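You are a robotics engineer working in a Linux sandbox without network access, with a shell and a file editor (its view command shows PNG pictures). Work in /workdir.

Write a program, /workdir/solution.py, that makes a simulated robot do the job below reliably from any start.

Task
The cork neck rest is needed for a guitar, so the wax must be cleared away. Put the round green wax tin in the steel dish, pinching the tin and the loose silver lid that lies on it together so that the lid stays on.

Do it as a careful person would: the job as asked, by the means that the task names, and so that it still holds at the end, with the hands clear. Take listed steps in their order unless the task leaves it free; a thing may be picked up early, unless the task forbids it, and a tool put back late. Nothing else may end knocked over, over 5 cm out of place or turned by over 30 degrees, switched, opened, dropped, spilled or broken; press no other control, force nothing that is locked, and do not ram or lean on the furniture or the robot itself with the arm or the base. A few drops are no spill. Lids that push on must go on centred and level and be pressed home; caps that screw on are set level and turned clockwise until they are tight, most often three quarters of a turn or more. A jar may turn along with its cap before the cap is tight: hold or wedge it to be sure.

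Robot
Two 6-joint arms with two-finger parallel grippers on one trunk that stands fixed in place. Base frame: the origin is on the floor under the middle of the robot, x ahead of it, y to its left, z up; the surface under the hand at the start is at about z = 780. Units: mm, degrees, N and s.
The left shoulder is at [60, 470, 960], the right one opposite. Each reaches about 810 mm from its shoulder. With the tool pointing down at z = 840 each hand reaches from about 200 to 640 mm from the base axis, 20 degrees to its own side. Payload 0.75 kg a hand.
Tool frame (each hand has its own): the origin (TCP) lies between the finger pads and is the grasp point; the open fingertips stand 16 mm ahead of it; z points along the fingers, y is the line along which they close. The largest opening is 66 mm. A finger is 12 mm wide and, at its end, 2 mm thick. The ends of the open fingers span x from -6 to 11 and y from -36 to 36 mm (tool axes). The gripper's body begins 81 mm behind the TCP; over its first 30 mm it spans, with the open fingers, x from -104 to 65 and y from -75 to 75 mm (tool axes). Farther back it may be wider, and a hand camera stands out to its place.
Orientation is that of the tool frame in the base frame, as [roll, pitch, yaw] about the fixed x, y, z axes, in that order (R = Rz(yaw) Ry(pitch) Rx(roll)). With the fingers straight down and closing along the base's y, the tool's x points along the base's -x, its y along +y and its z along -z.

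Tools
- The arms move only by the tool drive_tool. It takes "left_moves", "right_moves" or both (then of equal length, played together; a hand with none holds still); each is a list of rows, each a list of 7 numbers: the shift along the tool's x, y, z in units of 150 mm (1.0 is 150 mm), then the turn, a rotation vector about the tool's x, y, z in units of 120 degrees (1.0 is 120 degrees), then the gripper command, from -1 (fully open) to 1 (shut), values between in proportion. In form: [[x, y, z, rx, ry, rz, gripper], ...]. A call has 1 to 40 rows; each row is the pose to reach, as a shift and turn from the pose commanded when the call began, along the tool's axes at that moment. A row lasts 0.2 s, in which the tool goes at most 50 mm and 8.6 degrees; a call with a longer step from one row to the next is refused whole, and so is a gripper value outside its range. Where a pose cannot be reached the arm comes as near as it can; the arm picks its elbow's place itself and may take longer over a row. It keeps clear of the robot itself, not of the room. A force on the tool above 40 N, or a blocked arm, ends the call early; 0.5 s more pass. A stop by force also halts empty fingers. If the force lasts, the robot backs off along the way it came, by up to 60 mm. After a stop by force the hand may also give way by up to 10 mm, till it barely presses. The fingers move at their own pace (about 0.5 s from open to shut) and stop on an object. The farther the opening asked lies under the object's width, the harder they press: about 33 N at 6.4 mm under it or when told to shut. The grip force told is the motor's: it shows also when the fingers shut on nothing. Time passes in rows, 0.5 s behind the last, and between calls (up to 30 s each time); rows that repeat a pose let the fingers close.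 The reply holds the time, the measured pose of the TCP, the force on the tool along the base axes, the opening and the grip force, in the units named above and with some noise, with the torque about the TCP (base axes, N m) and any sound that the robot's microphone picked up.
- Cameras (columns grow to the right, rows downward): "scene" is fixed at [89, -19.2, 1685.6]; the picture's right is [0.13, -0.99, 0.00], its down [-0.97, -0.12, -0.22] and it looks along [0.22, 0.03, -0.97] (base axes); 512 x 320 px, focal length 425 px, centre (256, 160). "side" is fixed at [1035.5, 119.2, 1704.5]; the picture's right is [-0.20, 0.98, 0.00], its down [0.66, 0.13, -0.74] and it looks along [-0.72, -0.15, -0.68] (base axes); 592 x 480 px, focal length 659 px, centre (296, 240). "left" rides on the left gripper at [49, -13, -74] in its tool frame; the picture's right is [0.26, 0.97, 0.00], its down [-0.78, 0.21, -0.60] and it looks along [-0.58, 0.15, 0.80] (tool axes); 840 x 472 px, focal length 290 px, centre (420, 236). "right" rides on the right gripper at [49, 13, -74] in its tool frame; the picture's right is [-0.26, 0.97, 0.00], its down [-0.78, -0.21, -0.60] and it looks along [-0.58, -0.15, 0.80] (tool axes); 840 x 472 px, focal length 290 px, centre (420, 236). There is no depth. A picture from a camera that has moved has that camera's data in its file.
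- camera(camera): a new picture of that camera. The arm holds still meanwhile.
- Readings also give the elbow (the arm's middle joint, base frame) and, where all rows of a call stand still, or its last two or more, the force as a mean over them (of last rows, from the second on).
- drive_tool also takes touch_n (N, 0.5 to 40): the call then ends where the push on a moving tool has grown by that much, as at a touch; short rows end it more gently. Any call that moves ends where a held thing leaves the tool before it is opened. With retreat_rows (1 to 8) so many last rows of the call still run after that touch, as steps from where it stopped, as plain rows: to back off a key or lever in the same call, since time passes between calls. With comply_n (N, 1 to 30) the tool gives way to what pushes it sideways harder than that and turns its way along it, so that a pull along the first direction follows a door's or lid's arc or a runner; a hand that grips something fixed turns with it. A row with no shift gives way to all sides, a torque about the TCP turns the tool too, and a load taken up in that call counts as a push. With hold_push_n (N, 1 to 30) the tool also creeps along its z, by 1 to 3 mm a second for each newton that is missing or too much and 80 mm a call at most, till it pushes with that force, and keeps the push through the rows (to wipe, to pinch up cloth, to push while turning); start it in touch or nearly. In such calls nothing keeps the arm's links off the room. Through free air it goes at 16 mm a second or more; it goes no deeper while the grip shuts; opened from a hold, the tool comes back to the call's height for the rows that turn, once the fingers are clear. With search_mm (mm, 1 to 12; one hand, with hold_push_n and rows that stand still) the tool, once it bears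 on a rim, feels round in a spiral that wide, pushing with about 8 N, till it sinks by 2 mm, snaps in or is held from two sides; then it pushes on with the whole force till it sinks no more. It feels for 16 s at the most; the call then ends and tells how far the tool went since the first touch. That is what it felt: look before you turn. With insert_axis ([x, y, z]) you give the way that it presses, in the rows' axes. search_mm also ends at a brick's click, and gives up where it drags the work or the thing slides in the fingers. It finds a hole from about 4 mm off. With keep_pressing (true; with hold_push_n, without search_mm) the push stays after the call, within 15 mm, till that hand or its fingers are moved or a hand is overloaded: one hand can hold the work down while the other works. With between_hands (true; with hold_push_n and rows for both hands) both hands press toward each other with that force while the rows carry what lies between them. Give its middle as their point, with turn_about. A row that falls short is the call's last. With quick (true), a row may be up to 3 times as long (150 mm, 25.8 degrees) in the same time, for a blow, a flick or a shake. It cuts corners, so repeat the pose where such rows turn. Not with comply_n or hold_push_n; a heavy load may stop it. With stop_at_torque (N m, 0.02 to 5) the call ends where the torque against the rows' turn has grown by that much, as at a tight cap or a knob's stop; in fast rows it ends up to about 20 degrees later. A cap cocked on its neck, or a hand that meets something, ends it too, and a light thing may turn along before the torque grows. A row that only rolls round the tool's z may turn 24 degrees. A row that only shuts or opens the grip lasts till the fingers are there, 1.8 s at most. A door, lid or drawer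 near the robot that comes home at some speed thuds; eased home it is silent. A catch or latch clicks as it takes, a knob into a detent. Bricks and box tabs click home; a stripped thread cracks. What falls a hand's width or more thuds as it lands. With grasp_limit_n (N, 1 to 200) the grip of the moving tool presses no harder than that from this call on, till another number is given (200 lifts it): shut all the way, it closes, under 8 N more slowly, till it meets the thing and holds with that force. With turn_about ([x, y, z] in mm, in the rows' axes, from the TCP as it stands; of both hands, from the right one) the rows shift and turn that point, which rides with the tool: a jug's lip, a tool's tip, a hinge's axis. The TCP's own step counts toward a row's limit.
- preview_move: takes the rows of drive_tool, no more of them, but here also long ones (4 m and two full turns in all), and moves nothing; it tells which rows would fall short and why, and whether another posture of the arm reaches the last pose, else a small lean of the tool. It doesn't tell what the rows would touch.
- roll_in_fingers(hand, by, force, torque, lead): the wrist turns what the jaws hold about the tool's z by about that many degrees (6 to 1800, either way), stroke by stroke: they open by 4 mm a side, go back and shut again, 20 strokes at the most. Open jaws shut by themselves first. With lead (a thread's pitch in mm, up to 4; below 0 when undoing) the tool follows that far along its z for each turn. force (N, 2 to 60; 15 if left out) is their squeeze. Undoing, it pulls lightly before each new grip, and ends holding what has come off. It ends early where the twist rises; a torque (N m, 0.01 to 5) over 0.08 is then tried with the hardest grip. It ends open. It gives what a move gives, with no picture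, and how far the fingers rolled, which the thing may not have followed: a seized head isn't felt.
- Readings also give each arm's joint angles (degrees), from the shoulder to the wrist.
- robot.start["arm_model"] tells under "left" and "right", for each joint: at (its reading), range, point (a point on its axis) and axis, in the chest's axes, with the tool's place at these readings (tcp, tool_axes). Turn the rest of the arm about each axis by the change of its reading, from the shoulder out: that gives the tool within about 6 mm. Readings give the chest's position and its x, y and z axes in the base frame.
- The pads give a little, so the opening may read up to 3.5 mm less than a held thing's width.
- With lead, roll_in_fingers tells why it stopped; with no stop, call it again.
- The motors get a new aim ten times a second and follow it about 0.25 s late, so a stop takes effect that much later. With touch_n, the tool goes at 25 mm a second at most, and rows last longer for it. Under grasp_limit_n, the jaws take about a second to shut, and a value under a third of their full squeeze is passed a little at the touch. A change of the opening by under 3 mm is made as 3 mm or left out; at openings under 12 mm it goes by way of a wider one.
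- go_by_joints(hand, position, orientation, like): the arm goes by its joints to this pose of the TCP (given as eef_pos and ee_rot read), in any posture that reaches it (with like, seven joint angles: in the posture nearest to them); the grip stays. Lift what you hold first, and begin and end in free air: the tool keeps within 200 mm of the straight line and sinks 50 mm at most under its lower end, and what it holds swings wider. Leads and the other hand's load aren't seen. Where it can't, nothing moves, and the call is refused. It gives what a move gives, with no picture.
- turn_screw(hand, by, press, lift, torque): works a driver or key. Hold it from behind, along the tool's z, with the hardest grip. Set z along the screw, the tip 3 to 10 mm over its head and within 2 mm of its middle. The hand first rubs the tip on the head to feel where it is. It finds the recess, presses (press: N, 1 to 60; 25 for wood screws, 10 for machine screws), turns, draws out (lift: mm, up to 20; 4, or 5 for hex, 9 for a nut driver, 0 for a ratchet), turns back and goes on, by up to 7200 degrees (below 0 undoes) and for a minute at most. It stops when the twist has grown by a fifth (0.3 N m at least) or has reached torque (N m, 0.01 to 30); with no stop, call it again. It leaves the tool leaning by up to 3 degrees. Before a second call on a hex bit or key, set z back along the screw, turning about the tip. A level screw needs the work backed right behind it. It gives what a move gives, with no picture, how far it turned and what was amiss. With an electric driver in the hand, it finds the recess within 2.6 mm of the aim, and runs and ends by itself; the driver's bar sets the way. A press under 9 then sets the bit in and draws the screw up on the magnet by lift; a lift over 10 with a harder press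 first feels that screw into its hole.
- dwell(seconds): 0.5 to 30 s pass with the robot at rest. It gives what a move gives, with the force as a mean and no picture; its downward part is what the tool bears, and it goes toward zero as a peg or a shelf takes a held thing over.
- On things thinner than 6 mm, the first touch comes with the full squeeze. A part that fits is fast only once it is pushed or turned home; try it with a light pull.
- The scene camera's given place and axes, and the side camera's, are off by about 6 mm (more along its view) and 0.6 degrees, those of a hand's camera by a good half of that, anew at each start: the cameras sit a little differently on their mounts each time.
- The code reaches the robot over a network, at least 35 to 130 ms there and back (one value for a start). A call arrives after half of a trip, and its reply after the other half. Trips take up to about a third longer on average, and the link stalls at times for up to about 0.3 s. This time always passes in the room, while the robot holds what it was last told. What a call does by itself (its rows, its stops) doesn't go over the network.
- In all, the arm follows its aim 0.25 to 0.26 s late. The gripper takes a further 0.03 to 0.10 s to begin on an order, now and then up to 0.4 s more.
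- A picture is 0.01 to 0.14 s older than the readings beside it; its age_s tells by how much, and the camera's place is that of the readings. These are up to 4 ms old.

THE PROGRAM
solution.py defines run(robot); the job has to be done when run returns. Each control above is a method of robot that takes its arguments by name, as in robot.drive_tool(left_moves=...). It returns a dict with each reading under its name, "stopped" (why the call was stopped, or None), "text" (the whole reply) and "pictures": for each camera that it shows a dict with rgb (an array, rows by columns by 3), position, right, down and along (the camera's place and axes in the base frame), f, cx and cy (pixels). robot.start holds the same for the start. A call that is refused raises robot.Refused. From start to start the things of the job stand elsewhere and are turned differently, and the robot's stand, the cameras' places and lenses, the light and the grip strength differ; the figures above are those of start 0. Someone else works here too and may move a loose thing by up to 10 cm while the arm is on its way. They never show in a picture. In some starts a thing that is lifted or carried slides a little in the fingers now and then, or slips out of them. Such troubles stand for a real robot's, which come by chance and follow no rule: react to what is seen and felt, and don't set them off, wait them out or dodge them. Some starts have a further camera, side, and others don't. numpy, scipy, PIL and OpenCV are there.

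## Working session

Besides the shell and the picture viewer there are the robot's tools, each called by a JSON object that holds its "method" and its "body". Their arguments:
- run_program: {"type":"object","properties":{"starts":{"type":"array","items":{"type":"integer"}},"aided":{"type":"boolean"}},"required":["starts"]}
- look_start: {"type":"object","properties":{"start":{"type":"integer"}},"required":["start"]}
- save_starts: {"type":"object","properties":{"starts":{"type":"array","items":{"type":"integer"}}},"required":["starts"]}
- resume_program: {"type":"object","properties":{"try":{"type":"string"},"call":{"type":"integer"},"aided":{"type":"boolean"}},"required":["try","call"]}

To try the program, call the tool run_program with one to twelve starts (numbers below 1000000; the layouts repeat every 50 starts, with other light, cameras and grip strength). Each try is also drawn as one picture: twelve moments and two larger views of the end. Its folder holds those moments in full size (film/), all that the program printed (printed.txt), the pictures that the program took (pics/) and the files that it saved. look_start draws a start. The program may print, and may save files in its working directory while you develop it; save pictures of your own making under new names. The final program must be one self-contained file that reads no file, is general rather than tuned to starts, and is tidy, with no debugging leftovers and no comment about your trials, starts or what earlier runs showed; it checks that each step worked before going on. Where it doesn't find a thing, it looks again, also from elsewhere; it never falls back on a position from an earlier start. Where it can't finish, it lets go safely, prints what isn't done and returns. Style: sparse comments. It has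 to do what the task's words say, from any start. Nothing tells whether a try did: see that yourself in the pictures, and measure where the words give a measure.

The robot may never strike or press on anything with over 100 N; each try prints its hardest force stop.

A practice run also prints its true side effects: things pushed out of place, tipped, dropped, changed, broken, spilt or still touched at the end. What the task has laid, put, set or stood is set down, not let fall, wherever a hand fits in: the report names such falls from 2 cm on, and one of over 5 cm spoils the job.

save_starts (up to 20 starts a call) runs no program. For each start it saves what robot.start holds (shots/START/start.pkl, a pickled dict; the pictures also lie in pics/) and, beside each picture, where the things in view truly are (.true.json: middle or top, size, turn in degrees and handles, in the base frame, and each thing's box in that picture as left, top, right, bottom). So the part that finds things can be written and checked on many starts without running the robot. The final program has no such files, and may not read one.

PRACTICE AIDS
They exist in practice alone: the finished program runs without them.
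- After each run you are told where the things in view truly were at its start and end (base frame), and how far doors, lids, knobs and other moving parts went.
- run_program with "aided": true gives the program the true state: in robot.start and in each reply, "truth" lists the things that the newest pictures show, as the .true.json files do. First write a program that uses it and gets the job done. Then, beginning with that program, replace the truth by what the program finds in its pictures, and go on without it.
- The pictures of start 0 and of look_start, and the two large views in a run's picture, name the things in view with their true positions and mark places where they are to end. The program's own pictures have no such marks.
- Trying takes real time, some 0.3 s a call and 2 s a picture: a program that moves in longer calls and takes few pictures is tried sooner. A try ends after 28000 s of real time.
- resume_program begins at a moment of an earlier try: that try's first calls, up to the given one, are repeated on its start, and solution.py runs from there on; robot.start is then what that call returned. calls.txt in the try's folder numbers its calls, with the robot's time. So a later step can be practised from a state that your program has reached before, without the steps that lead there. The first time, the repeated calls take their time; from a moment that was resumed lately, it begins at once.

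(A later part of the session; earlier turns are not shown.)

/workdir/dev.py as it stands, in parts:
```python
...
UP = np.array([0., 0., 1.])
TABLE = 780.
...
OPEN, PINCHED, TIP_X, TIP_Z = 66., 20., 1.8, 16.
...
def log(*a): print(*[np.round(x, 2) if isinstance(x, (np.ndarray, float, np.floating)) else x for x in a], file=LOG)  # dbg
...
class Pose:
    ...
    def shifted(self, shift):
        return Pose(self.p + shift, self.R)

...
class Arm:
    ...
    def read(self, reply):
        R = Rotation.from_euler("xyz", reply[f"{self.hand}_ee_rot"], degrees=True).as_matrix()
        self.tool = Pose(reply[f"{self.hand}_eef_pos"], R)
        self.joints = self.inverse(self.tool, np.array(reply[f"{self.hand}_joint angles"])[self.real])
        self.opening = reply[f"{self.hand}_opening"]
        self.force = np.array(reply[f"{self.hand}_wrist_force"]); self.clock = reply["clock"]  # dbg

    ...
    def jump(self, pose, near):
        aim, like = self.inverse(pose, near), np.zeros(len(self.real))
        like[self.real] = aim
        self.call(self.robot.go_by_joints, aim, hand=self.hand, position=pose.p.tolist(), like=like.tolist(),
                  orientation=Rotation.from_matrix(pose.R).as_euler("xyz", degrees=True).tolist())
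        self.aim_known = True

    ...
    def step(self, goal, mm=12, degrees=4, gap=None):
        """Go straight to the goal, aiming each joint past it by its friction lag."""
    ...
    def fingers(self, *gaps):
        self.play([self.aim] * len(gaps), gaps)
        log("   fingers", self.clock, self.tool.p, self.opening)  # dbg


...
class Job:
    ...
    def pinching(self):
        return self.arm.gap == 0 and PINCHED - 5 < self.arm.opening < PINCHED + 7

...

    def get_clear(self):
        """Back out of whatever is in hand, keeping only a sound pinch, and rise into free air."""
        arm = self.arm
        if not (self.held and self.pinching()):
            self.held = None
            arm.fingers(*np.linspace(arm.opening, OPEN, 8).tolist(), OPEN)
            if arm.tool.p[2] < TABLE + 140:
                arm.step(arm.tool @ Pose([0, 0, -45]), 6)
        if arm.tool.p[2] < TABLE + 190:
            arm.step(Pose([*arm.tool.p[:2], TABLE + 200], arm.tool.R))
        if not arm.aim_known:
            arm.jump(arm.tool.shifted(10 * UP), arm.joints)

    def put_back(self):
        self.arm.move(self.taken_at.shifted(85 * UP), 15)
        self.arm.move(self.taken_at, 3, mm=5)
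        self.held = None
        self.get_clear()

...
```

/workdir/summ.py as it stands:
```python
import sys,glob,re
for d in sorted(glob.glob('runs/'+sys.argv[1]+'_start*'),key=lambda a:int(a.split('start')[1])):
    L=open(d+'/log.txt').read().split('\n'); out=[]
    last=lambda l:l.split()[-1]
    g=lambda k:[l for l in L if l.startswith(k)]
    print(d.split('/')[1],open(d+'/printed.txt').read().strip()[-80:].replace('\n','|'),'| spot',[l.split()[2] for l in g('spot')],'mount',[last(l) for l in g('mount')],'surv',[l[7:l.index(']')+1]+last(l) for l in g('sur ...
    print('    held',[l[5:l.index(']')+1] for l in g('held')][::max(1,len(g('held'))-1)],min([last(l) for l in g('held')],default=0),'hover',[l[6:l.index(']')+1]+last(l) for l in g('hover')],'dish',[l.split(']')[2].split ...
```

{"method": "run_program", "body": {"starts": [27,28,29,30,31,32]}}

```text
start 27: the program ran to its end; ended at 73 s after 38 calls; force stops 0; side effects: none; picture: runs/013_start27/film.png
truly, at the start (base frame, mm): open wax tin middle [450.0, 100.0, 874.0], turned -90.0 degrees; steel parts dish middle [509.0, -99.0, 801.0], turned -175.0 degrees; wax tin lid middle [450.0, 100.0, 884.0], turned -90.0 degrees; cork neck rest middle [450.0, 100.0, 822.0], turned -90.0 degrees
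truly, at the end (base frame, mm): open wax tin middle [526.0, -96.0, 805.0], turned -95.0 degrees; steel parts dish middle [509.0, -99.0, 801.0], turned -175.0 degrees; wax tin lid middle [525.0, -96.0, 815.0], turned -95.0 degrees; cork neck rest middle [450.0, 100.0, 822.0], turned -90.0 degrees; loose string post middle [739.0, -174.0, 783.0], turned -151.0 degrees; loose string post middle [751.0, -158.0, 783.0], turned -175.0 degrees; loose string post middle [758.0, -132.0, 783.0], turned -176.0 degrees; loose string post middle [756.0, -174.0, 783.0], turned -128.0 degrees; loose string post middle [766.0, -113.0, 783.0], turned 167.0 degrees; loose string post middle [767.0, -124.0, 783.0], turned 172.0 degrees; loose string post middle [769.0, -151.0, 783.0], turned 174.0 degrees; loose string post middle [769.0, -170.0, 783.0], turned -123.0 degrees; loose string post middle [777.0, -145.0, 783.0], turned 177.0 degrees; loose string post middle [779.0, -137.0, 783.0], turned -179.0 degrees; worm peg middle [797.0, -42.0, 783.0], turned 38.0 degrees; loose string post middle [749.0, -281.0, 783.0], turned -164.0 degrees
truly, parts that move: red guitar D-string tuning key turns from 0 (shut) to 360 (open) degrees: 0 at the start, 0 to 0 on the way, 0 at the end; red guitar A-string tuning key turns from 0 (shut) to 360 (open) degrees: 0 at the start, 0 to 0 on the way, 0 at the end
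Trouble on the way: the right arm refused a move: -1.003030303030303 is not a number from -1 to 1.
Done: the tin lies in the dish with its lid on.

start 28: the program ran to its end; ended at 78 s after 40 calls; force stops 0; side effects: none; picture: runs/013_start28/film.png
truly, at the start (base frame, mm): open wax tin middle [400.0, 100.0, 874.0], turned -90.0 degrees; steel parts dish middle [380.0, -86.0, 801.0], turned -67.0 degrees; wax tin lid middle [400.0, 100.0, 884.0], turned -90.0 degrees; cork neck rest middle [400.0, 100.0, 822.0], turned -90.0 degrees; red guitar low E-string tuning key middle [643.0, -414.0, 850.0], turned to 0.0 degrees (shut 0.0, open 360.0); red guitar A-string tuning key middle [665.0, -383.0, 845.0], turned to 0.0 degrees (shut 0.0, open 360.0); red guitar D-string tuning key middle [687.0, -352.0, 839.0], turned to 0.0 degrees (shut 0.0, open 360.0); loose string post middle [689.0, -174.0, 783.0], turned -151.0 degrees; A string post middle [693.0, -392.0, 862.0], turned to -0.0 degrees (shut 0.0, open 360.0); loose string post middle [701.0, -159.0, 783.0], turned -175.0 degrees; loose string post middle [705.0, -175.0, 783.0], turned -128.0 degrees; A tuner middle [689.0, -396.0, 844.0], turned to -0.0 degrees (shut -1.0, open 1.0); loose string post middle [699.0, -281.0, 783.0], turned -164.0 degrees; D string post middle [715.0, -360.0, 857.0], turned to -0.0 degrees (shut 0.0, open 360.0); loose string post middle [708.0, -132.0, 783.0], turned -176.0 degrees; loose string post middle [719.0, -170.0, 783.0], turned -123.0 degrees
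truly, at the end (base frame, mm): open wax tin middle [395.0, -77.0, 805.0], turned -78.0 degrees; steel parts dish middle [380.0, -86.0, 801.0], turned -67.0 degrees; wax tin lid middle [395.0, -77.0, 815.0], turned -78.0 degrees; cork neck rest middle [400.0, 100.0, 822.0], turned -90.0 degrees; polishing cloth middle [590.0, 580.0, 787.0], its own corners [[502.0, 633.0, 783.0], [521.0, 498.0, 786.0], [679.0, 516.0, 787.0], [658.0, 665.0, 784.0]], 95% lying open; loose string post middle [689.0, -174.0, 783.0], turned -151.0 degrees; loose string post middle [705.0, -175.0, 783.0], turned -128.0 degrees; loose string post middle [716.0, -113.0, 783.0], turned 167.0 degrees; loose string post middle [717.0, -124.0, 783.0], turned 172.0 degrees; loose string post middle [719.0, -170.0, 783.0], turned -123.0 degrees; loose string post middle [726.0, -193.0, 783.0], turned -178.0 degrees
truly, parts that move: red guitar low E-string tuning key turns from 0 (shut) to 360 (open) degrees: 0 at the start, 0 to 0 on the way, 0 at the end; red guitar A-string tuning key turns from 0 (shut) to 360 (open) degrees: 0 at the start, 0 to 0 on the way, 0 at the end; red guitar D-string tuning key turns from 0 (shut) to 360 (open) degrees: 0 at the start, 0 to 0 on the way, 0 at the end; A string post turns from 0 (shut) to 360 (open) degrees: -0 at the start, -0 to -0 on the way, -0 at the end; A tuner turns from -1 (shut) to 1 (open) degrees: -0 at the start, -0 to -0 on the way, -0 at the end; D string post turns from 0 (shut) to 360 (open) degrees: -0 at the start, -0 to -0 on the way, -0 at the end
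Done: the tin lies in the dish with its lid on.

start 29: the program ran to its end; ended at 84 s after 43 calls; force stops 0; side effects: none; picture: runs/013_start29/film.png
truly, at the start (base frame, mm): open wax tin middle [450.0, 100.0, 874.0], turned -90.0 degrees; steel parts dish middle [402.0, -72.0, 801.0], turned -177.0 degrees; wax tin lid middle [450.0, 100.0, 884.0], turned -90.0 degrees; cork neck rest middle [450.0, 100.0, 822.0], turned -90.0 degrees
truly, at the end (base frame, mm): open wax tin middle [417.0, -63.0, 805.0], turned -81.0 degrees; steel parts dish middle [402.0, -72.0, 801.0], turned -177.0 degrees; wax tin lid middle [417.0, -63.0, 815.0], turned -81.0 degrees; cork neck rest middle [450.0, 100.0, 822.0], turned -90.0 degrees; polishing cloth middle [640.0, 580.0, 787.0], its own corners [[552.0, 633.0, 783.0], [571.0, 498.0, 786.0], [729.0, 516.0, 787.0], [708.0, 665.0, 784.0]], 95% lying open
truly, parts that move: red guitar A-string tuning key turns from 0 (shut) to 360 (open) degrees: 0 at the start, 0 to 0 on the way, 0 at the end; red guitar D-string tuning key turns from 0 (shut) to 360 (open) degrees: 0 at the start, 0 to 0 on the way, 0 at the end
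Done: the tin lies in the dish with its lid on.

start 30: the program ran to its end; ended at 86 s after 40 calls; force stops 0; side effects: none; picture: runs/013_start30/film.png
truly, at the start (base frame, mm): open wax tin middle [450.0, 100.0, 874.0], turned -90.0 degrees; steel parts dish middle [508.0, -101.0, 801.0], turned 59.0 degrees; wax tin lid middle [450.0, 100.0, 884.0], turned -90.0 degrees; cork neck rest middle [450.0, 100.0, 822.0], turned -90.0 degrees
truly, at the end (base frame, mm): open wax tin middle [525.0, -99.0, 805.0], turned -98.0 degrees; steel parts dish middle [508.0, -101.0, 801.0], turned 59.0 degrees; wax tin lid middle [525.0, -99.0, 815.0], turned -98.0 degrees; cork neck rest middle [450.0, 100.0, 822.0], turned -90.0 degrees; loose string post middle [739.0, -174.0, 783.0], turned -151.0 degrees; loose string post middle [751.0, -159.0, 783.0], turned -175.0 degrees; loose string post middle [758.0, -132.0, 783.0], turned -176.0 degrees; loose string post middle [755.0, -175.0, 783.0], turned -128.0 degrees; loose string post middle [766.0, -113.0, 783.0], turned 167.0 degrees; loose string post middle [767.0, -124.0, 783.0], turned 172.0 degrees; loose string post middle [769.0, -151.0, 783.0], turned 174.0 degrees; loose string post middle [769.0, -170.0, 783.0], turned -123.0 degrees; loose string post middle [777.0, -145.0, 783.0], turned 177.0 degrees; loose string post middle [779.0, -137.0, 783.0], turned -179.0 degrees; loose string post middle [776.0, -193.0, 783.0], turned -178.0 degrees; worm peg middle [797.0, -42.0, 783.0], turned 38.0 degrees
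Done: the tin lies in the dish with its lid on.

start 31: the program ran to its end; ended at 76 s after 37 calls; force stops 0; side effects: none; picture: runs/013_start31/film.png
truly, at the start (base frame, mm): open wax tin middle [500.0, 100.0, 874.0], turned -90.0 degrees; steel parts dish middle [596.0, -72.0, 801.0], turned -81.0 degrees; wax tin lid middle [500.0, 100.0, 884.0], turned -90.0 degrees; cork neck rest middle [500.0, 100.0, 822.0], turned -90.0 degrees
truly, at the end (base frame, mm): open wax tin middle [613.0, -71.0, 805.0], turned -97.0 degrees; steel parts dish middle [596.0, -72.0, 801.0], turned -81.0 degrees; wax tin lid middle [613.0, -71.0, 815.0], turned -97.0 degrees; cork neck rest middle [500.0, 100.0, 822.0], turned -90.0 degrees; loose string post middle [789.0, -174.0, 783.0], turned -151.0 degrees; loose string post middle [801.0, -159.0, 783.0], turned -175.0 degrees; loose string post middle [808.0, -132.0, 783.0], turned -176.0 degrees; loose string post middle [816.0, -113.0, 783.0], turned 167.0 degrees; loose string post middle [817.0, -124.0, 783.0], turned 172.0 degrees; loose string post middle [805.0, -175.0, 783.0], turned -128.0 degrees; loose string post middle [819.0, -151.0, 783.0], turned 174.0 degrees; loose string post middle [819.0, -170.0, 783.0], turned -123.0 degrees; loose string post middle [827.0, -145.0, 783.0], turned 177.0 degrees; loose string post middle [829.0, -137.0, 783.0], turned -179.0 degrees; worm peg middle [847.0, -42.0, 783.0], turned 38.0 degrees; loose string post middle [826.0, -193.0, 783.0], turned -178.0 degrees
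Done: the tin lies in the dish with its lid on.

start 32: the program ran to its end; ended at 79 s after 39 calls; force stops 0; side effects: none; picture: runs/013_start32/film.png
truly, at the start (base frame, mm): open wax tin middle [450.0, 100.0, 874.0], turned -90.0 degrees; steel parts dish middle [576.0, -80.0, 801.0], turned -81.0 degrees; wax tin lid middle [450.0, 100.0, 884.0], turned -90.0 degrees; cork neck rest middle [450.0, 100.0, 822.0], turned -90.0 degrees
truly, at the end (base frame, mm): open wax tin middle [593.0, -78.0, 805.0], turned -107.0 degrees; steel parts dish middle [576.0, -80.0, 801.0], turned -81.0 degrees; wax tin lid middle [593.0, -78.0, 815.0], turned -107.0 degrees; cork neck rest middle [450.0, 100.0, 822.0], turned -90.0 degrees; loose string post middle [739.0, -174.0, 783.0], turned -151.0 degrees; loose string post middle [758.0, -132.0, 783.0], turned -176.0 degrees; loose string post middle [751.0, -159.0, 783.0], turned -175.0 degrees; loose string post middle [766.0, -113.0, 783.0], turned 167.0 degrees; loose string post middle [767.0, -124.0, 783.0], turned 172.0 degrees; loose string post middle [755.0, -175.0, 783.0], turned -128.0 degrees; loose string post middle [769.0, -151.0, 783.0], turned 174.0 degrees; loose string post middle [769.0, -170.0, 783.0], turned -123.0 degrees; loose string post middle [777.0, -145.0, 783.0], turned 177.0 degrees; loose string post middle [779.0, -137.0, 783.0], turned -179.0 degrees; worm peg middle [797.0, -42.0, 783.0], turned 38.0 degrees; old guitar string middle [801.0, -73.0, 781.0]
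Done: the tin lies in the dish with its lid on.
```

```bash
cd /workdir && python summ.py 013; tail -12 runs/013_start28/log.txt; cat runs/013_start28/calls.txt | cut -c1-150
```

```text
013_start27 03 is not a number from -1 to 1.|Done: the tin lies in the dish with its lid on. | spot ['0.9', '1.17'] mount ['0.63'] surv ['[-7.35 -0.24  8.29]0.77'] rest ['0.79'] trk [['0.73', '0.8']] 3
    held ['[ 0.4  -1.46 42.95]', '[ 0.31 -1.99 43.03]'] 0.68 hover ['10.42 [-1.11 -6.42  6.69]0.81'] dish ['0.8', '0.81', '0.78', '0.79', '0.75', '0.66', '0.81'] ['result [16.53  2.78 13.04] 0.13 0.7'] []
013_start28 Done: the tin lies in the dish with its lid on. | spot ['0.95', '1.04'] mount ['0.73'] surv ['[ 5.41 -5.32 -7.26]0.75'] rest ['0.77'] trk [['0.73', '0.8']] 3
    held ['[ 0.68 -1.18 43.79]', '[ 0.71 -1.63 43.82]'] 0.7 hover ['21.04 [ 4.22 -0.95 -2.31]0.81'] dish ['0.84', '0.79', '0.75', '0.74', '0.71', '0.66', '0.81'] ['result [16.13  7.55 12.47] 0.69 0.66'] []
013_start29 Done: the tin lies in the dish with its lid on. | spot ['1.0', '1.24'] mount ['0.61'] surv ['[-17.81  28.5   10.46]0.78', '[ 0.77  0.21 -1.97]0.76'] rest ['0.76'] trk [['0.73', '0.75']] 3
    held ['[ 1.47 -2.47 41.73]', '[ 2.6  -4.34 39.1 ]'] 0.68 hover ['17.91 [-21.11  39.3    8.36]0.77', '22.33 [-0.9  -0.12 -4.37]0.82'] dish ['0.8', '0.6', '0.73', '0.76', '0.71', '0.66', '0.79'] ['result [15.64  8.18 12.56] 0.85 0.62'] []
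013_start30 Done: the tin lies in the dish with its lid on. | spot ['0.99', '1.26'] mount ['0.63'] surv ['[-7.34  6.09  5.89]0.7'] rest ['0.71'] trk [['0.7', '0.74']] 3
    held ['[ 3.82 -1.57 44.22]', '[ 3.37 -3.45 46.5 ]'] 0.67 hover ['8.68 [-6.69  2.27  6.5 ]0.7'] dish ['0.78', '0.81', '0.78', '0.75', '0.67', '0.64', '0.76'] ['result [16.84  2.77 13.53] 0.22 0.68'] []
013_start31 Done: the tin lies in the dish with its lid on. | spot ['0.98', '1.2'] mount ['0.61'] surv ['[-2.48 -6.37 -9.07]0.71'] rest ['0.8'] trk [['0.69', '0.77']] 3
    held ['[ 0.66 -0.67 44.3 ]', '[ 0.49 -1.1  44.46]'] 0.6 hover ['5.25 [-12.4   -5.22  -2.97]0.74'] dish ['0.75', '0.58', '0.71', '0.67', '0.67', '0.64', '0.8'] ['result [16.69  0.84 13.52] 0.12 0.63'] []
013_start32 Done: the tin lies in the dish with its lid on. | spot ['0.93', '1.19'] mount ['0.68'] surv ['[ 6.65 21.27  1.74]0.76', '[ 1.54 -0.65  2.03]0.77'] rest ['0.74'] trk [['0.75', '0.78']] 3
    held ['[ 0.11 -1.61 43.45]', '[-1.21 -2.08 42.5 ]'] 0.69 hover ['7.07 [10.33 12.11  1.84]0.81'] dish ['0.81', '0.77', '0.79', '0.76', '0.72', '0.69', '0.83'] ['result [16.62  3.06 13.69] 0.19 0.73'] []
   step 65.6 [373.5 -91.8 835.9] err [-0.55  0.8   0.17] [ 0.32 -0.18  0.05] off [ 0.1   0.2   0.87 -0.51  0.5   0.75] F [ -6.7 -11.5   2.4] o 65.9
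dish [0.19 0.92 0.13] [1.92 1.69 0.02] 0.66 tip [-27.08   4.3   23.29]
  snap 17
   step 68.2 [365.9 -95.3 841.8] err [ 0.03 -0.49  1.79] [ 0.34  0.25 -0.93] off [-0.1   2.23 -0.08  0.04  0.08  0.07] F [ 8.4 11.6 -8.4] o 65.9
   step 69.9 [357.9 -98.3 850.6] err [0.13 0.08 0.46] [ 0.04 -0.08  0.16] off [-0.13  2.23 -0.03 -0.14  0.28  0.38] F [ 8.2 11.8 -8.1] o 65.9
   step 72.3 [ 334.2 -110.9  928.4] err [-0.65 -0.24  0.91] [ 0.13 -0.05 -0.04] off [-0.06  2.04  0.95 -0.2   0.28  0.58] F [ 1.  -1.  -8.9] o 65.9
dish [-2.42  2.13  0.79] [2.14 1.36 0.01] 0.81 tip [-69.88   3.94 115.33]
  snap 18
result [16.13  7.55 12.47] 0.69 0.66
  snap 19
   fingers 76.5 [ 334.3 -110.1  930.3] 65.9
   step 78.4 [ 334.1 -109.9  981.2] err [-0.2  0.2  1.2] [-0.17  0.15  0.01] off [ 0.01  2.12  0.56  0.11 -0.21  0.15] F [ 0.4  0.6 -9. ] o 65.9
1 1.7 s go_by_joints
2 1.8 s camera
3 2.8 s camera
4 7.4 s go_by_joints
5 9.4 s drive_tool
6 9.5 s camera
7 17.8 s drive_tool
8 18.8 s drive_tool
9 19.9 s drive_tool
10 20.9 s drive_tool
11 20.9 s camera
12 23.5 s drive_tool
13 23.6 s camera
14 25.5 s drive_tool
15 25.6 s camera
16 29.5 s drive_tool
17 29.6 s camera
18 33.0 s drive_tool
19 35.1 s drive_tool
20 39.1 s drive_tool
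21 39.2 s camera
22 44.9 s drive_tool
23 45.2 s camera
24 50.7 s drive_tool
25 50.8 s camera
26 54.1 s drive_tool
27 54.2 s camera
28 58.0 s drive_tool
29 59.7 s drive_tool
30 59.8 s camera
31 63.0 s drive_tool
32 63.0 s camera
33 65.6 s drive_tool
34 65.7 s camera
35 68.2 s drive_tool
36 69.9 s drive_tool
37 72.3 s drive_tool
38 72.4 s camera
39 76.5 s drive_tool
40 78.4 s drive_tool
```

View /workdir/runs/013_start28/film.png

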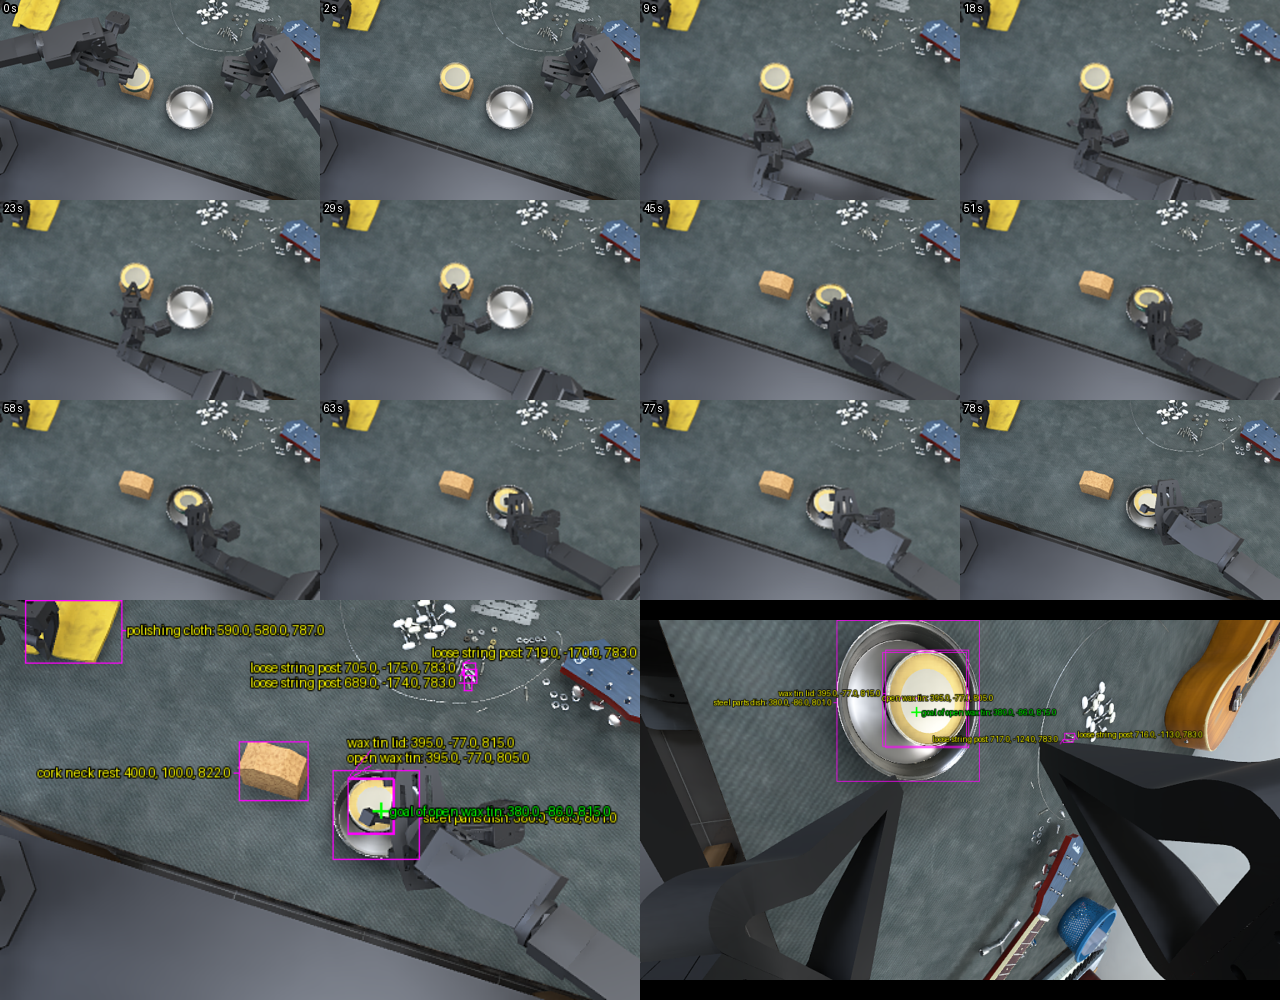

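```bash
cd /workdir && python - <<'E'
s=open('dev.py').read()
old=s[s.index("    def get_clear(self):"):s.index("    def put_back(self):")]
new='''    def get_clear(self):
        """Let go, unless the pinch is sound, then back out and rise into free air."""
        arm = self.arm
        if not (self.held and self.pinching()):
            self.held = None
            if 3 < arm.opening < OPEN - 3:
                arm.open()
            if arm.tool.p[2] < TABLE + 140:
                arm.step(arm.tool @ Pose([0, 0, -45]), 6)
        if arm.tool.p[2] < TABLE + 190:
            arm.step(Pose([*arm.tool.p[:2], TABLE + 200], arm.tool.R))
        if not arm.aim_known:
            arm.jump(arm.tool.shifted(10 * UP), arm.joints)
        if not self.held and arm.gap < OPEN:
            arm.open()

'''
s=s.replace(old,new)
old='''        log("   fingers", self.clock, self.tool.p, self.opening)  # dbg
'''
new=old+'''
    def open(self):
        self.fingers(*np.linspace(np.clip(self.opening, 0, OPEN), OPEN, 8).tolist(), OPEN)
'''
s=s.replace(old,new)
open('dev.py','w').write(s)
E
cp dev.py solution.py
```

```text
(no output)
```

{"method": "run_program", "body": {"starts": [33,34,35,36,37,38,39,50,51,52,53,54]}}

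```text
start 33: the program ran to its end; ended at 80 s after 38 calls; force stops 0; side effects: none; picture: runs/014_start33/film.png
truly, at the start (base frame, mm): open wax tin middle [500.0, 100.0, 874.0], turned -90.0 degrees; steel parts dish middle [448.0, -74.0, 801.0], turned -121.0 degrees; wax tin lid middle [500.0, 100.0, 884.0], turned -90.0 degrees; cork neck rest middle [500.0, 100.0, 822.0], turned -90.0 degrees
truly, at the end (base frame, mm): open wax tin middle [464.0, -70.0, 805.0], turned -91.0 degrees; steel parts dish middle [448.0, -74.0, 801.0], turned -121.0 degrees; wax tin lid middle [464.0, -70.0, 815.0], turned -91.0 degrees; cork neck rest middle [500.0, 100.0, 822.0], turned -90.0 degrees; polishing cloth middle [690.0, 580.0, 787.0], its own corners [[602.0, 633.0, 783.0], [621.0, 498.0, 786.0], [779.0, 517.0, 787.0], [758.0, 665.0, 784.0]], 95% lying open
Done: the tin lies in the dish with its lid on.

start 34: the program ran to its end; ended at 89 s after 40 calls; force stops 0; side effects: none; picture: runs/014_start34/film.png
truly, at the start (base frame, mm): open wax tin middle [450.0, 100.0, 874.0], turned -90.0 degrees; steel parts dish middle [457.0, -115.0, 801.0], turned -19.0 degrees; wax tin lid middle [450.0, 100.0, 884.0], turned -90.0 degrees; cork neck rest middle [450.0, 100.0, 822.0], turned -90.0 degrees
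truly, at the end (base frame, mm): open wax tin middle [474.0, -112.0, 805.0], turned -99.0 degrees; steel parts dish middle [457.0, -115.0, 801.0], turned -19.0 degrees; wax tin lid middle [474.0, -112.0, 815.0], turned -99.0 degrees; cork neck rest middle [450.0, 100.0, 822.0], turned -90.0 degrees; loose string post middle [739.0, -174.0, 783.0], turned -151.0 degrees; loose string post middle [751.0, -158.0, 783.0], turned -175.0 degrees; loose string post middle [758.0, -132.0, 783.0], turned -176.0 degrees; loose string post middle [756.0, -174.0, 783.0], turned -128.0 degrees; polishing cloth middle [640.0, 580.0, 787.0], its own corners [[552.0, 633.0, 783.0], [571.0, 498.0, 786.0], [729.0, 517.0, 787.0], [708.0, 665.0, 784.0]], 95% lying open; loose string post middle [766.0, -113.0, 783.0], turned 167.0 degrees; loose string post middle [767.0, -124.0, 783.0], turned 172.0 degrees; loose string post middle [769.0, -151.0, 783.0], turned 174.0 degrees; loose string post middle [769.0, -170.0, 783.0], turned -123.0 degrees; loose string post middle [777.0, -145.0, 783.0], turned 177.0 degrees; loose string post middle [779.0, -137.0, 783.0], turned -179.0 degrees; loose string post middle [776.0, -193.0, 783.0], turned -178.0 degrees
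truly, parts that move: red guitar A-string tuning key turns from 0 (shut) to 360 (open) degrees: 0 at the start, 0 to 0 on the way, 0 at the end
Done: the tin lies in the dish with its lid on.

start 35: the program ran to its end; ended at 91 s after 43 calls; force stops 0; side effects: none; picture: runs/014_start35/film.png
truly, at the start (base frame, mm): open wax tin middle [500.0, 100.0, 874.0], turned -90.0 degrees; steel parts dish middle [604.0, -79.0, 801.0], turned 4.0 degrees; wax tin lid middle [500.0, 100.0, 884.0], turned -90.0 degrees; cork neck rest middle [500.0, 100.0, 822.0], turned -90.0 degrees
truly, at the end (base frame, mm): open wax tin middle [620.0, -76.0, 805.0], turned -97.0 degrees; steel parts dish middle [604.0, -79.0, 801.0], turned 4.0 degrees; wax tin lid middle [620.0, -76.0, 815.0], turned -97.0 degrees; cork neck rest middle [500.0, 100.0, 822.0], turned -90.0 degrees; loose string post middle [789.0, -174.0, 783.0], turned -151.0 degrees; loose string post middle [801.0, -158.0, 783.0], turned -175.0 degrees; loose string post middle [808.0, -132.0, 783.0], turned -176.0 degrees; loose string post middle [816.0, -113.0, 783.0], turned 167.0 degrees; loose string post middle [817.0, -124.0, 783.0], turned 172.0 degrees; loose string post middle [806.0, -174.0, 783.0], turned -128.0 degrees; loose string post middle [819.0, -151.0, 783.0], turned 174.0 degrees; loose string post middle [819.0, -170.0, 783.0], turned -123.0 degrees; loose string post middle [827.0, -145.0, 783.0], turned 177.0 degrees; loose string post middle [829.0, -137.0, 783.0], turned -179.0 degrees; worm peg middle [847.0, -42.0, 783.0], turned 38.0 degrees; loose string post middle [826.0, -193.0, 783.0], turned -178.0 degrees
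Done: the tin lies in the dish with its lid on.

start 36: the program ran to its end; ended at 95 s after 48 calls; force stops 0; side effects: none; picture: runs/014_start36/film.png
truly, at the start (base frame, mm): open wax tin middle [450.0, 50.0, 874.0], turned -90.0 degrees; steel parts dish middle [527.0, -121.0, 801.0], turned 32.0 degrees; wax tin lid middle [450.0, 50.0, 884.0], turned -90.0 degrees; cork neck rest middle [450.0, 50.0, 822.0], turned -90.0 degrees
truly, at the end (base frame, mm): open wax tin middle [544.0, -121.0, 805.0], turned -98.0 degrees; steel parts dish middle [527.0, -121.0, 801.0], turned 32.0 degrees; wax tin lid middle [543.0, -121.0, 815.0], turned -98.0 degrees; cork neck rest middle [450.0, 50.0, 822.0], turned -90.0 degrees; loose string post middle [739.0, -224.0, 783.0], turned -151.0 degrees; loose string post middle [751.0, -209.0, 783.0], turned -175.0 degrees; loose string post middle [758.0, -182.0, 783.0], turned -176.0 degrees; loose string post middle [766.0, -163.0, 783.0], turned 167.0 degrees; loose string post middle [767.0, -174.0, 783.0], turned 172.0 degrees; loose string post middle [755.0, -225.0, 783.0], turned -128.0 degrees; loose string post middle [769.0, -201.0, 783.0], turned 174.0 degrees; loose string post middle [769.0, -220.0, 783.0], turned -123.0 degrees; loose string post middle [777.0, -195.0, 783.0], turned 177.0 degrees; loose string post middle [779.0, -187.0, 783.0], turned -179.0 degrees; worm peg middle [797.0, -92.0, 783.0], turned 38.0 degrees; loose string post middle [776.0, -243.0, 783.0], turned -178.0 degrees
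Done: the tin lies in the dish with its lid on.

start 37: the program ran to its end; ended at 81 s after 38 calls; force stops 0; side effects: none; picture: runs/014_start37/film.png
truly, at the start (base frame, mm): open wax tin middle [450.0, 100.0, 874.0], turned -90.0 degrees; steel parts dish middle [456.0, -74.0, 801.0], turned 106.0 degrees; wax tin lid middle [450.0, 100.0, 884.0], turned -90.0 degrees; cork neck rest middle [450.0, 100.0, 822.0], turned -90.0 degrees
truly, at the end (base frame, mm): open wax tin middle [472.0, -68.0, 805.0], turned -83.0 degrees; steel parts dish middle [456.0, -74.0, 801.0], turned 106.0 degrees; wax tin lid middle [472.0, -68.0, 815.0], turned -83.0 degrees; cork neck rest middle [450.0, 100.0, 822.0], turned -90.0 degrees; loose string post middle [739.0, -174.0, 783.0], turned -151.0 degrees; loose string post middle [758.0, -132.0, 783.0], turned -176.0 degrees; loose string post middle [755.0, -175.0, 783.0], turned -128.0 degrees; loose string post middle [766.0, -113.0, 783.0], turned 167.0 degrees; polishing cloth middle [640.0, 580.0, 787.0], its own corners [[552.0, 633.0, 783.0], [571.0, 498.0, 786.0], [729.0, 516.0, 787.0], [708.0, 665.0, 784.0]], 95% lying open; loose string post middle [767.0, -124.0, 783.0], turned 172.0 degrees; loose string post middle [779.0, -137.0, 783.0], turned -179.0 degrees; loose string post middle [776.0, -193.0, 783.0], turned -178.0 degrees; worm peg middle [797.0, -42.0, 783.0], turned 38.0 degrees; loose string post middle [749.0, -281.0, 783.0], turned -164.0 degrees; old guitar string middle [801.0, -73.0, 781.0]; red guitar D-string tuning key middle [737.0, -352.0, 839.0], turned to 0.0 degrees (shut 0.0, open 360.0)
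truly, parts that move: red guitar D-string tuning key turns from 0 (shut) to 360 (open) degrees: 0 at the start, 0 to 0 on the way, 0 at the end; red guitar A-string tuning key turns from 0 (shut) to 360 (open) degrees: 0 at the start, 0 to 0 on the way, 0 at the end; red guitar low E-string tuning key turns from 0 (shut) to 360 (open) degrees: 0 at the start, 0 to 0 on the way, 0 at the end
Done: the tin lies in the dish with its lid on.

start 38: the program ran to its end; ended at 91 s after 44 calls; force stops 0; side effects: none; picture: runs/014_start38/film.png
truly, at the start (base frame, mm): open wax tin middle [500.0, 100.0, 874.0], turned -90.0 degrees; steel parts dish middle [422.0, -50.0, 801.0], turned -177.0 degrees; wax tin lid middle [500.0, 100.0, 884.0], turned -90.0 degrees; cork neck rest middle [500.0, 100.0, 822.0], turned -90.0 degrees
truly, at the end (base frame, mm): open wax tin middle [438.0, -44.0, 805.0], turned -86.0 degrees; steel parts dish middle [422.0, -50.0, 801.0], turned -177.0 degrees; wax tin lid middle [438.0, -44.0, 815.0], turned -86.0 degrees; cork neck rest middle [500.0, 100.0, 822.0], turned -90.0 degrees; polishing cloth middle [690.0, 580.0, 787.0], its own corners [[602.0, 633.0, 783.0], [621.0, 498.0, 786.0], [779.0, 516.0, 787.0], [758.0, 665.0, 784.0]], 95% lying open
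Done: the tin lies in the dish with its lid on.

start 39: the program ran to its end; ended at 77 s after 37 calls; force stops 0; side effects: none; picture: runs/014_start39/film.png
truly, at the start (base frame, mm): open wax tin middle [450.0, 100.0, 874.0], turned -90.0 degrees; steel parts dish middle [459.0, -108.0, 801.0], turned 14.0 degrees; wax tin lid middle [450.0, 100.0, 884.0], turned -90.0 degrees; cork neck rest middle [450.0, 100.0, 822.0], turned -90.0 degrees
truly, at the end (base frame, mm): open wax tin middle [476.0, -103.0, 805.0], turned -95.0 degrees; steel parts dish middle [459.0, -108.0, 801.0], turned 14.0 degrees; wax tin lid middle [475.0, -103.0, 815.0], turned -95.0 degrees; cork neck rest middle [450.0, 100.0, 822.0], turned -90.0 degrees; loose string post middle [739.0, -174.0, 783.0], turned -151.0 degrees; loose string post middle [751.0, -158.0, 783.0], turned -175.0 degrees; loose string post middle [758.0, -132.0, 783.0], turned -176.0 degrees; loose string post middle [756.0, -174.0, 783.0], turned -128.0 degrees; polishing cloth middle [640.0, 580.0, 787.0], its own corners [[552.0, 633.0, 783.0], [571.0, 498.0, 786.0], [729.0, 517.0, 787.0], [708.0, 665.0, 784.0]], 95% lying open; loose string post middle [766.0, -113.0, 783.0], turned 167.0 degrees; loose string post middle [767.0, -124.0, 783.0], turned 172.0 degrees; loose string post middle [769.0, -151.0, 783.0], turned 174.0 degrees; loose string post middle [769.0, -170.0, 783.0], turned -123.0 degrees; loose string post middle [777.0, -145.0, 783.0], turned 177.0 degrees; loose string post middle [779.0, -137.0, 783.0], turned -179.0 degrees; loose string post middle [776.0, -193.0, 783.0], turned -178.0 degrees
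Done: the tin lies in the dish with its lid on.

start 50: the program ran to its end; ended at 88 s after 38 calls; force stops 0; side effects: none; picture: runs/014_start50/film.png
truly, at the start (base frame, mm): open wax tin middle [400.0, 100.0, 874.0], turned -90.0 degrees; steel parts dish middle [306.0, -73.0, 801.0], turned 127.0 degrees; wax tin lid middle [400.0, 100.0, 884.0], turned -90.0 degrees; cork neck rest middle [400.0, 100.0, 822.0], turned -90.0 degrees
truly, at the end (base frame, mm): open wax tin middle [297.0, -58.0, 805.0], turned 14.0 degrees; steel parts dish middle [306.0, -73.0, 801.0], turned 127.0 degrees; wax tin lid middle [298.0, -58.0, 815.0], turned 14.0 degrees; cork neck rest middle [400.0, 100.0, 822.0], turned -90.0 degrees; polishing cloth middle [590.0, 580.0, 787.0], its own corners [[502.0, 633.0, 783.0], [521.0, 498.0, 786.0], [679.0, 517.0, 787.0], [658.0, 665.0, 784.0]], 95% lying open
truly, parts that move: red guitar A-string tuning key turns from 0 (shut) to 360 (open) degrees: 0 at the start, 0 to 0 on the way, 0 at the end; red guitar low E-string tuning key turns from 0 (shut) to 360 (open) degrees: 0 at the start, 0 to 0 on the way, 0 at the end; red guitar D-string tuning key turns from 0 (shut) to 360 (open) degrees: 0 at the start, 0 to 0 on the way, 0 at the end
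Done: the tin lies in the dish with its lid on.

start 51: the program ran to its end; ended at 92 s after 40 calls; force stops 0; side effects: none; picture: runs/014_start51/film.png
truly, at the start (base frame, mm): open wax tin middle [400.0, 100.0, 874.0], turned -90.0 degrees; steel parts dish middle [309.0, -107.0, 801.0], turned -30.0 degrees; wax tin lid middle [400.0, 100.0, 884.0], turned -90.0 degrees; cork neck rest middle [400.0, 100.0, 822.0], turned -90.0 degrees; loose string post middle [689.0, -174.0, 783.0], turned -151.0 degrees; loose string post middle [701.0, -159.0, 783.0], turned -175.0 degrees; red guitar low E-string tuning key middle [643.0, -414.0, 850.0], turned to 0.0 degrees (shut 0.0, open 360.0); loose string post middle [705.0, -175.0, 783.0], turned -128.0 degrees; red guitar A-string tuning key middle [665.0, -383.0, 845.0], turned to 0.0 degrees (shut 0.0, open 360.0); loose string post middle [708.0, -132.0, 783.0], turned -176.0 degrees; red guitar D-string tuning key middle [687.0, -352.0, 839.0], turned to 0.0 degrees (shut 0.0, open 360.0)
truly, at the end (base frame, mm): open wax tin middle [305.0, -90.0, 805.0], turned 10.0 degrees; steel parts dish middle [309.0, -107.0, 801.0], turned -30.0 degrees; wax tin lid middle [305.0, -90.0, 815.0], turned 10.0 degrees; cork neck rest middle [400.0, 100.0, 822.0], turned -90.0 degrees; polishing cloth middle [590.0, 580.0, 787.0], its own corners [[502.0, 633.0, 783.0], [521.0, 498.0, 786.0], [679.0, 516.0, 787.0], [658.0, 665.0, 784.0]], 95% lying open; loose string post middle [701.0, -159.0, 783.0], turned -175.0 degrees; loose string post middle [705.0, -175.0, 783.0], turned -128.0 degrees; loose string post middle [708.0, -132.0, 783.0], turned -176.0 degrees; red guitar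 low E-string tuning key middle [643.0, -414.0, 850.0], turned to 0.0 degrees (shut 0.0, open 360.0); red guitar A-string tuning key middle [665.0, -383.0, 845.0], turned to 0.0 degrees (shut 0.0, open 360.0); red guitar D-string tuning key middle [687.0, -352.0, 839.0], turned to 0.0 degrees (shut 0.0, open 360.0); loose string post middle [716.0, -113.0, 783.0], turned 167.0 degrees; loose string post middle [717.0, -124.0, 783.0], turned 172.0 degrees; loose string post middle [719.0, -151.0, 783.0], turned 174.0 degrees; loose string post middle [719.0, -170.0, 783.0], turned -123.0 degrees; loose string post middle [699.0, -281.0, 783.0], turned -164.0 degrees
truly, parts that move: red guitar low E-string tuning key turns from 0 (shut) to 360 (open) degrees: 0 at the start, 0 to 0 on the way, 0 at the end; red guitar A-string tuning key turns from 0 (shut) to 360 (open) degrees: 0 at the start, 0 to 0 on the way, 0 at the end; red guitar D-string tuning key turns from 0 (shut) to 360 (open) degrees: 0 at the start, 0 to 0 on the way, 0 at the end; low E tuner turns from -1 (shut) to 1 (open) degrees: -0 at the start, -0 to -0 on the way, -0 at the end; A tuner turns from -1 (shut) to 1 (open) degrees: -0 at the start, -0 to -0 on the way, -0 at the end; D tuner turns from -1 (shut) to 1 (open) degrees: -0 at the start, -0 to -0 on the way, -0 at the end
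Done: the tin lies in the dish with its lid on.

start 52: the program ran to its end; ended at 105 s after 47 calls; force stops 0; side effects: none; picture: runs/014_start52/film.png
truly, at the start (base frame, mm): open wax tin middle [500.0, 100.0, 874.0], turned -90.0 degrees; steel parts dish middle [603.0, -78.0, 801.0], turned 110.0 degrees; wax tin lid middle [500.0, 100.0, 884.0], turned -90.0 degrees; cork neck rest middle [500.0, 100.0, 822.0], turned -90.0 degrees
truly, at the end (base frame, mm): open wax tin middle [620.0, -75.0, 805.0], turned -100.0 degrees; steel parts dish middle [603.0, -78.0, 801.0], turned 110.0 degrees; wax tin lid middle [620.0, -75.0, 815.0], turned -100.0 degrees; cork neck rest middle [500.0, 100.0, 822.0], turned -90.0 degrees; loose string post middle [789.0, -174.0, 783.0], turned -151.0 degrees; loose string post middle [801.0, -159.0, 783.0], turned -175.0 degrees; loose string post middle [808.0, -132.0, 783.0], turned -176.0 degrees; loose string post middle [816.0, -113.0, 783.0], turned 167.0 degrees; loose string post middle [805.0, -175.0, 783.0], turned -128.0 degrees; loose string post middle [817.0, -124.0, 783.0], turned 172.0 degrees; loose string post middle [819.0, -151.0, 783.0], turned 174.0 degrees; loose string post middle [819.0, -170.0, 783.0], turned -123.0 degrees; loose string post middle [827.0, -145.0, 783.0], turned 177.0 degrees; loose string post middle [829.0, -137.0, 783.0], turned -179.0 degrees; worm peg middle [847.0, -42.0, 783.0], turned 38.0 degrees; loose string post middle [826.0, -193.0, 783.0], turned -178.0 degrees
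Done: the tin lies in the dish with its lid on.

start 53: the program ran to its end; ended at 101 s after 43 calls; force stops 0; side effects: none; picture: runs/014_start53/film.png
truly, at the start (base frame, mm): open wax tin middle [450.0, 100.0, 874.0], turned -90.0 degrees; steel parts dish middle [413.0, -95.0, 801.0], turned -137.0 degrees; wax tin lid middle [450.0, 100.0, 884.0], turned -90.0 degrees; cork neck rest middle [450.0, 100.0, 822.0], turned -90.0 degrees
truly, at the end (base frame, mm): open wax tin middle [429.0, -90.0, 805.0], turned -92.0 degrees; steel parts dish middle [413.0, -95.0, 801.0], turned -137.0 degrees; wax tin lid middle [430.0, -90.0, 815.0], turned -92.0 degrees; cork neck rest middle [450.0, 100.0, 822.0], turned -90.0 degrees; polishing cloth middle [640.0, 580.0, 787.0], its own corners [[552.0, 633.0, 783.0], [571.0, 498.0, 786.0], [729.0, 516.0, 787.0], [708.0, 665.0, 784.0]], 95% lying open; loose string post middle [739.0, -174.0, 783.0], turned -151.0 degrees; loose string post middle [751.0, -159.0, 783.0], turned -175.0 degrees; loose string post middle [758.0, -132.0, 783.0], turned -176.0 degrees; loose string post middle [755.0, -175.0, 783.0], turned -128.0 degrees
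truly, parts that move: red guitar A-string tuning key turns from 0 (shut) to 360 (open) degrees: 0 at the start, 0 to 0 on the way, 0 at the end; red guitar D-string tuning key turns from 0 (shut) to 360 (open) degrees: 0 at the start, 0 to 0 on the way, 0 at the end; red guitar low E-string tuning key turns from 0 (shut) to 360 (open) degrees: 0 at the start, 0 to 0 on the way, 0 at the end
Done: the tin lies in the dish with its lid on.

start 54: the program ran to its end; ended at 81 s after 39 calls; force stops 0; side effects: none; picture: runs/014_start54/film.png
truly, at the start (base frame, mm): open wax tin middle [500.0, 100.0, 874.0], turned -90.0 degrees; steel parts dish middle [450.0, -88.0, 801.0], turned -115.0 degrees; wax tin lid middle [500.0, 100.0, 884.0], turned -90.0 degrees; cork neck rest middle [500.0, 100.0, 822.0], turned -90.0 degrees
truly, at the end (base frame, mm): open wax tin middle [467.0, -84.0, 805.0], turned -94.0 degrees; steel parts dish middle [450.0, -88.0, 801.0], turned -115.0 degrees; wax tin lid middle [466.0, -84.0, 815.0], turned -94.0 degrees; cork neck rest middle [500.0, 100.0, 822.0], turned -90.0 degrees
truly, parts that move: red guitar D-string tuning key turns from 0 (shut) to 360 (open) degrees: 0 at the start, 0 to 0 on the way, 0 at the end; red guitar A-string tuning key turns from 0 (shut) to 360 (open) degrees: 0 at the start, 0 to 0 on the way, 0 at the end; red guitar low E-string tuning key turns from 0 (shut) to 360 (open) degrees: 0 at the start, 0 to 0 on the way, 0 at the end
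Done: the tin lies in the dish with its lid on.
```

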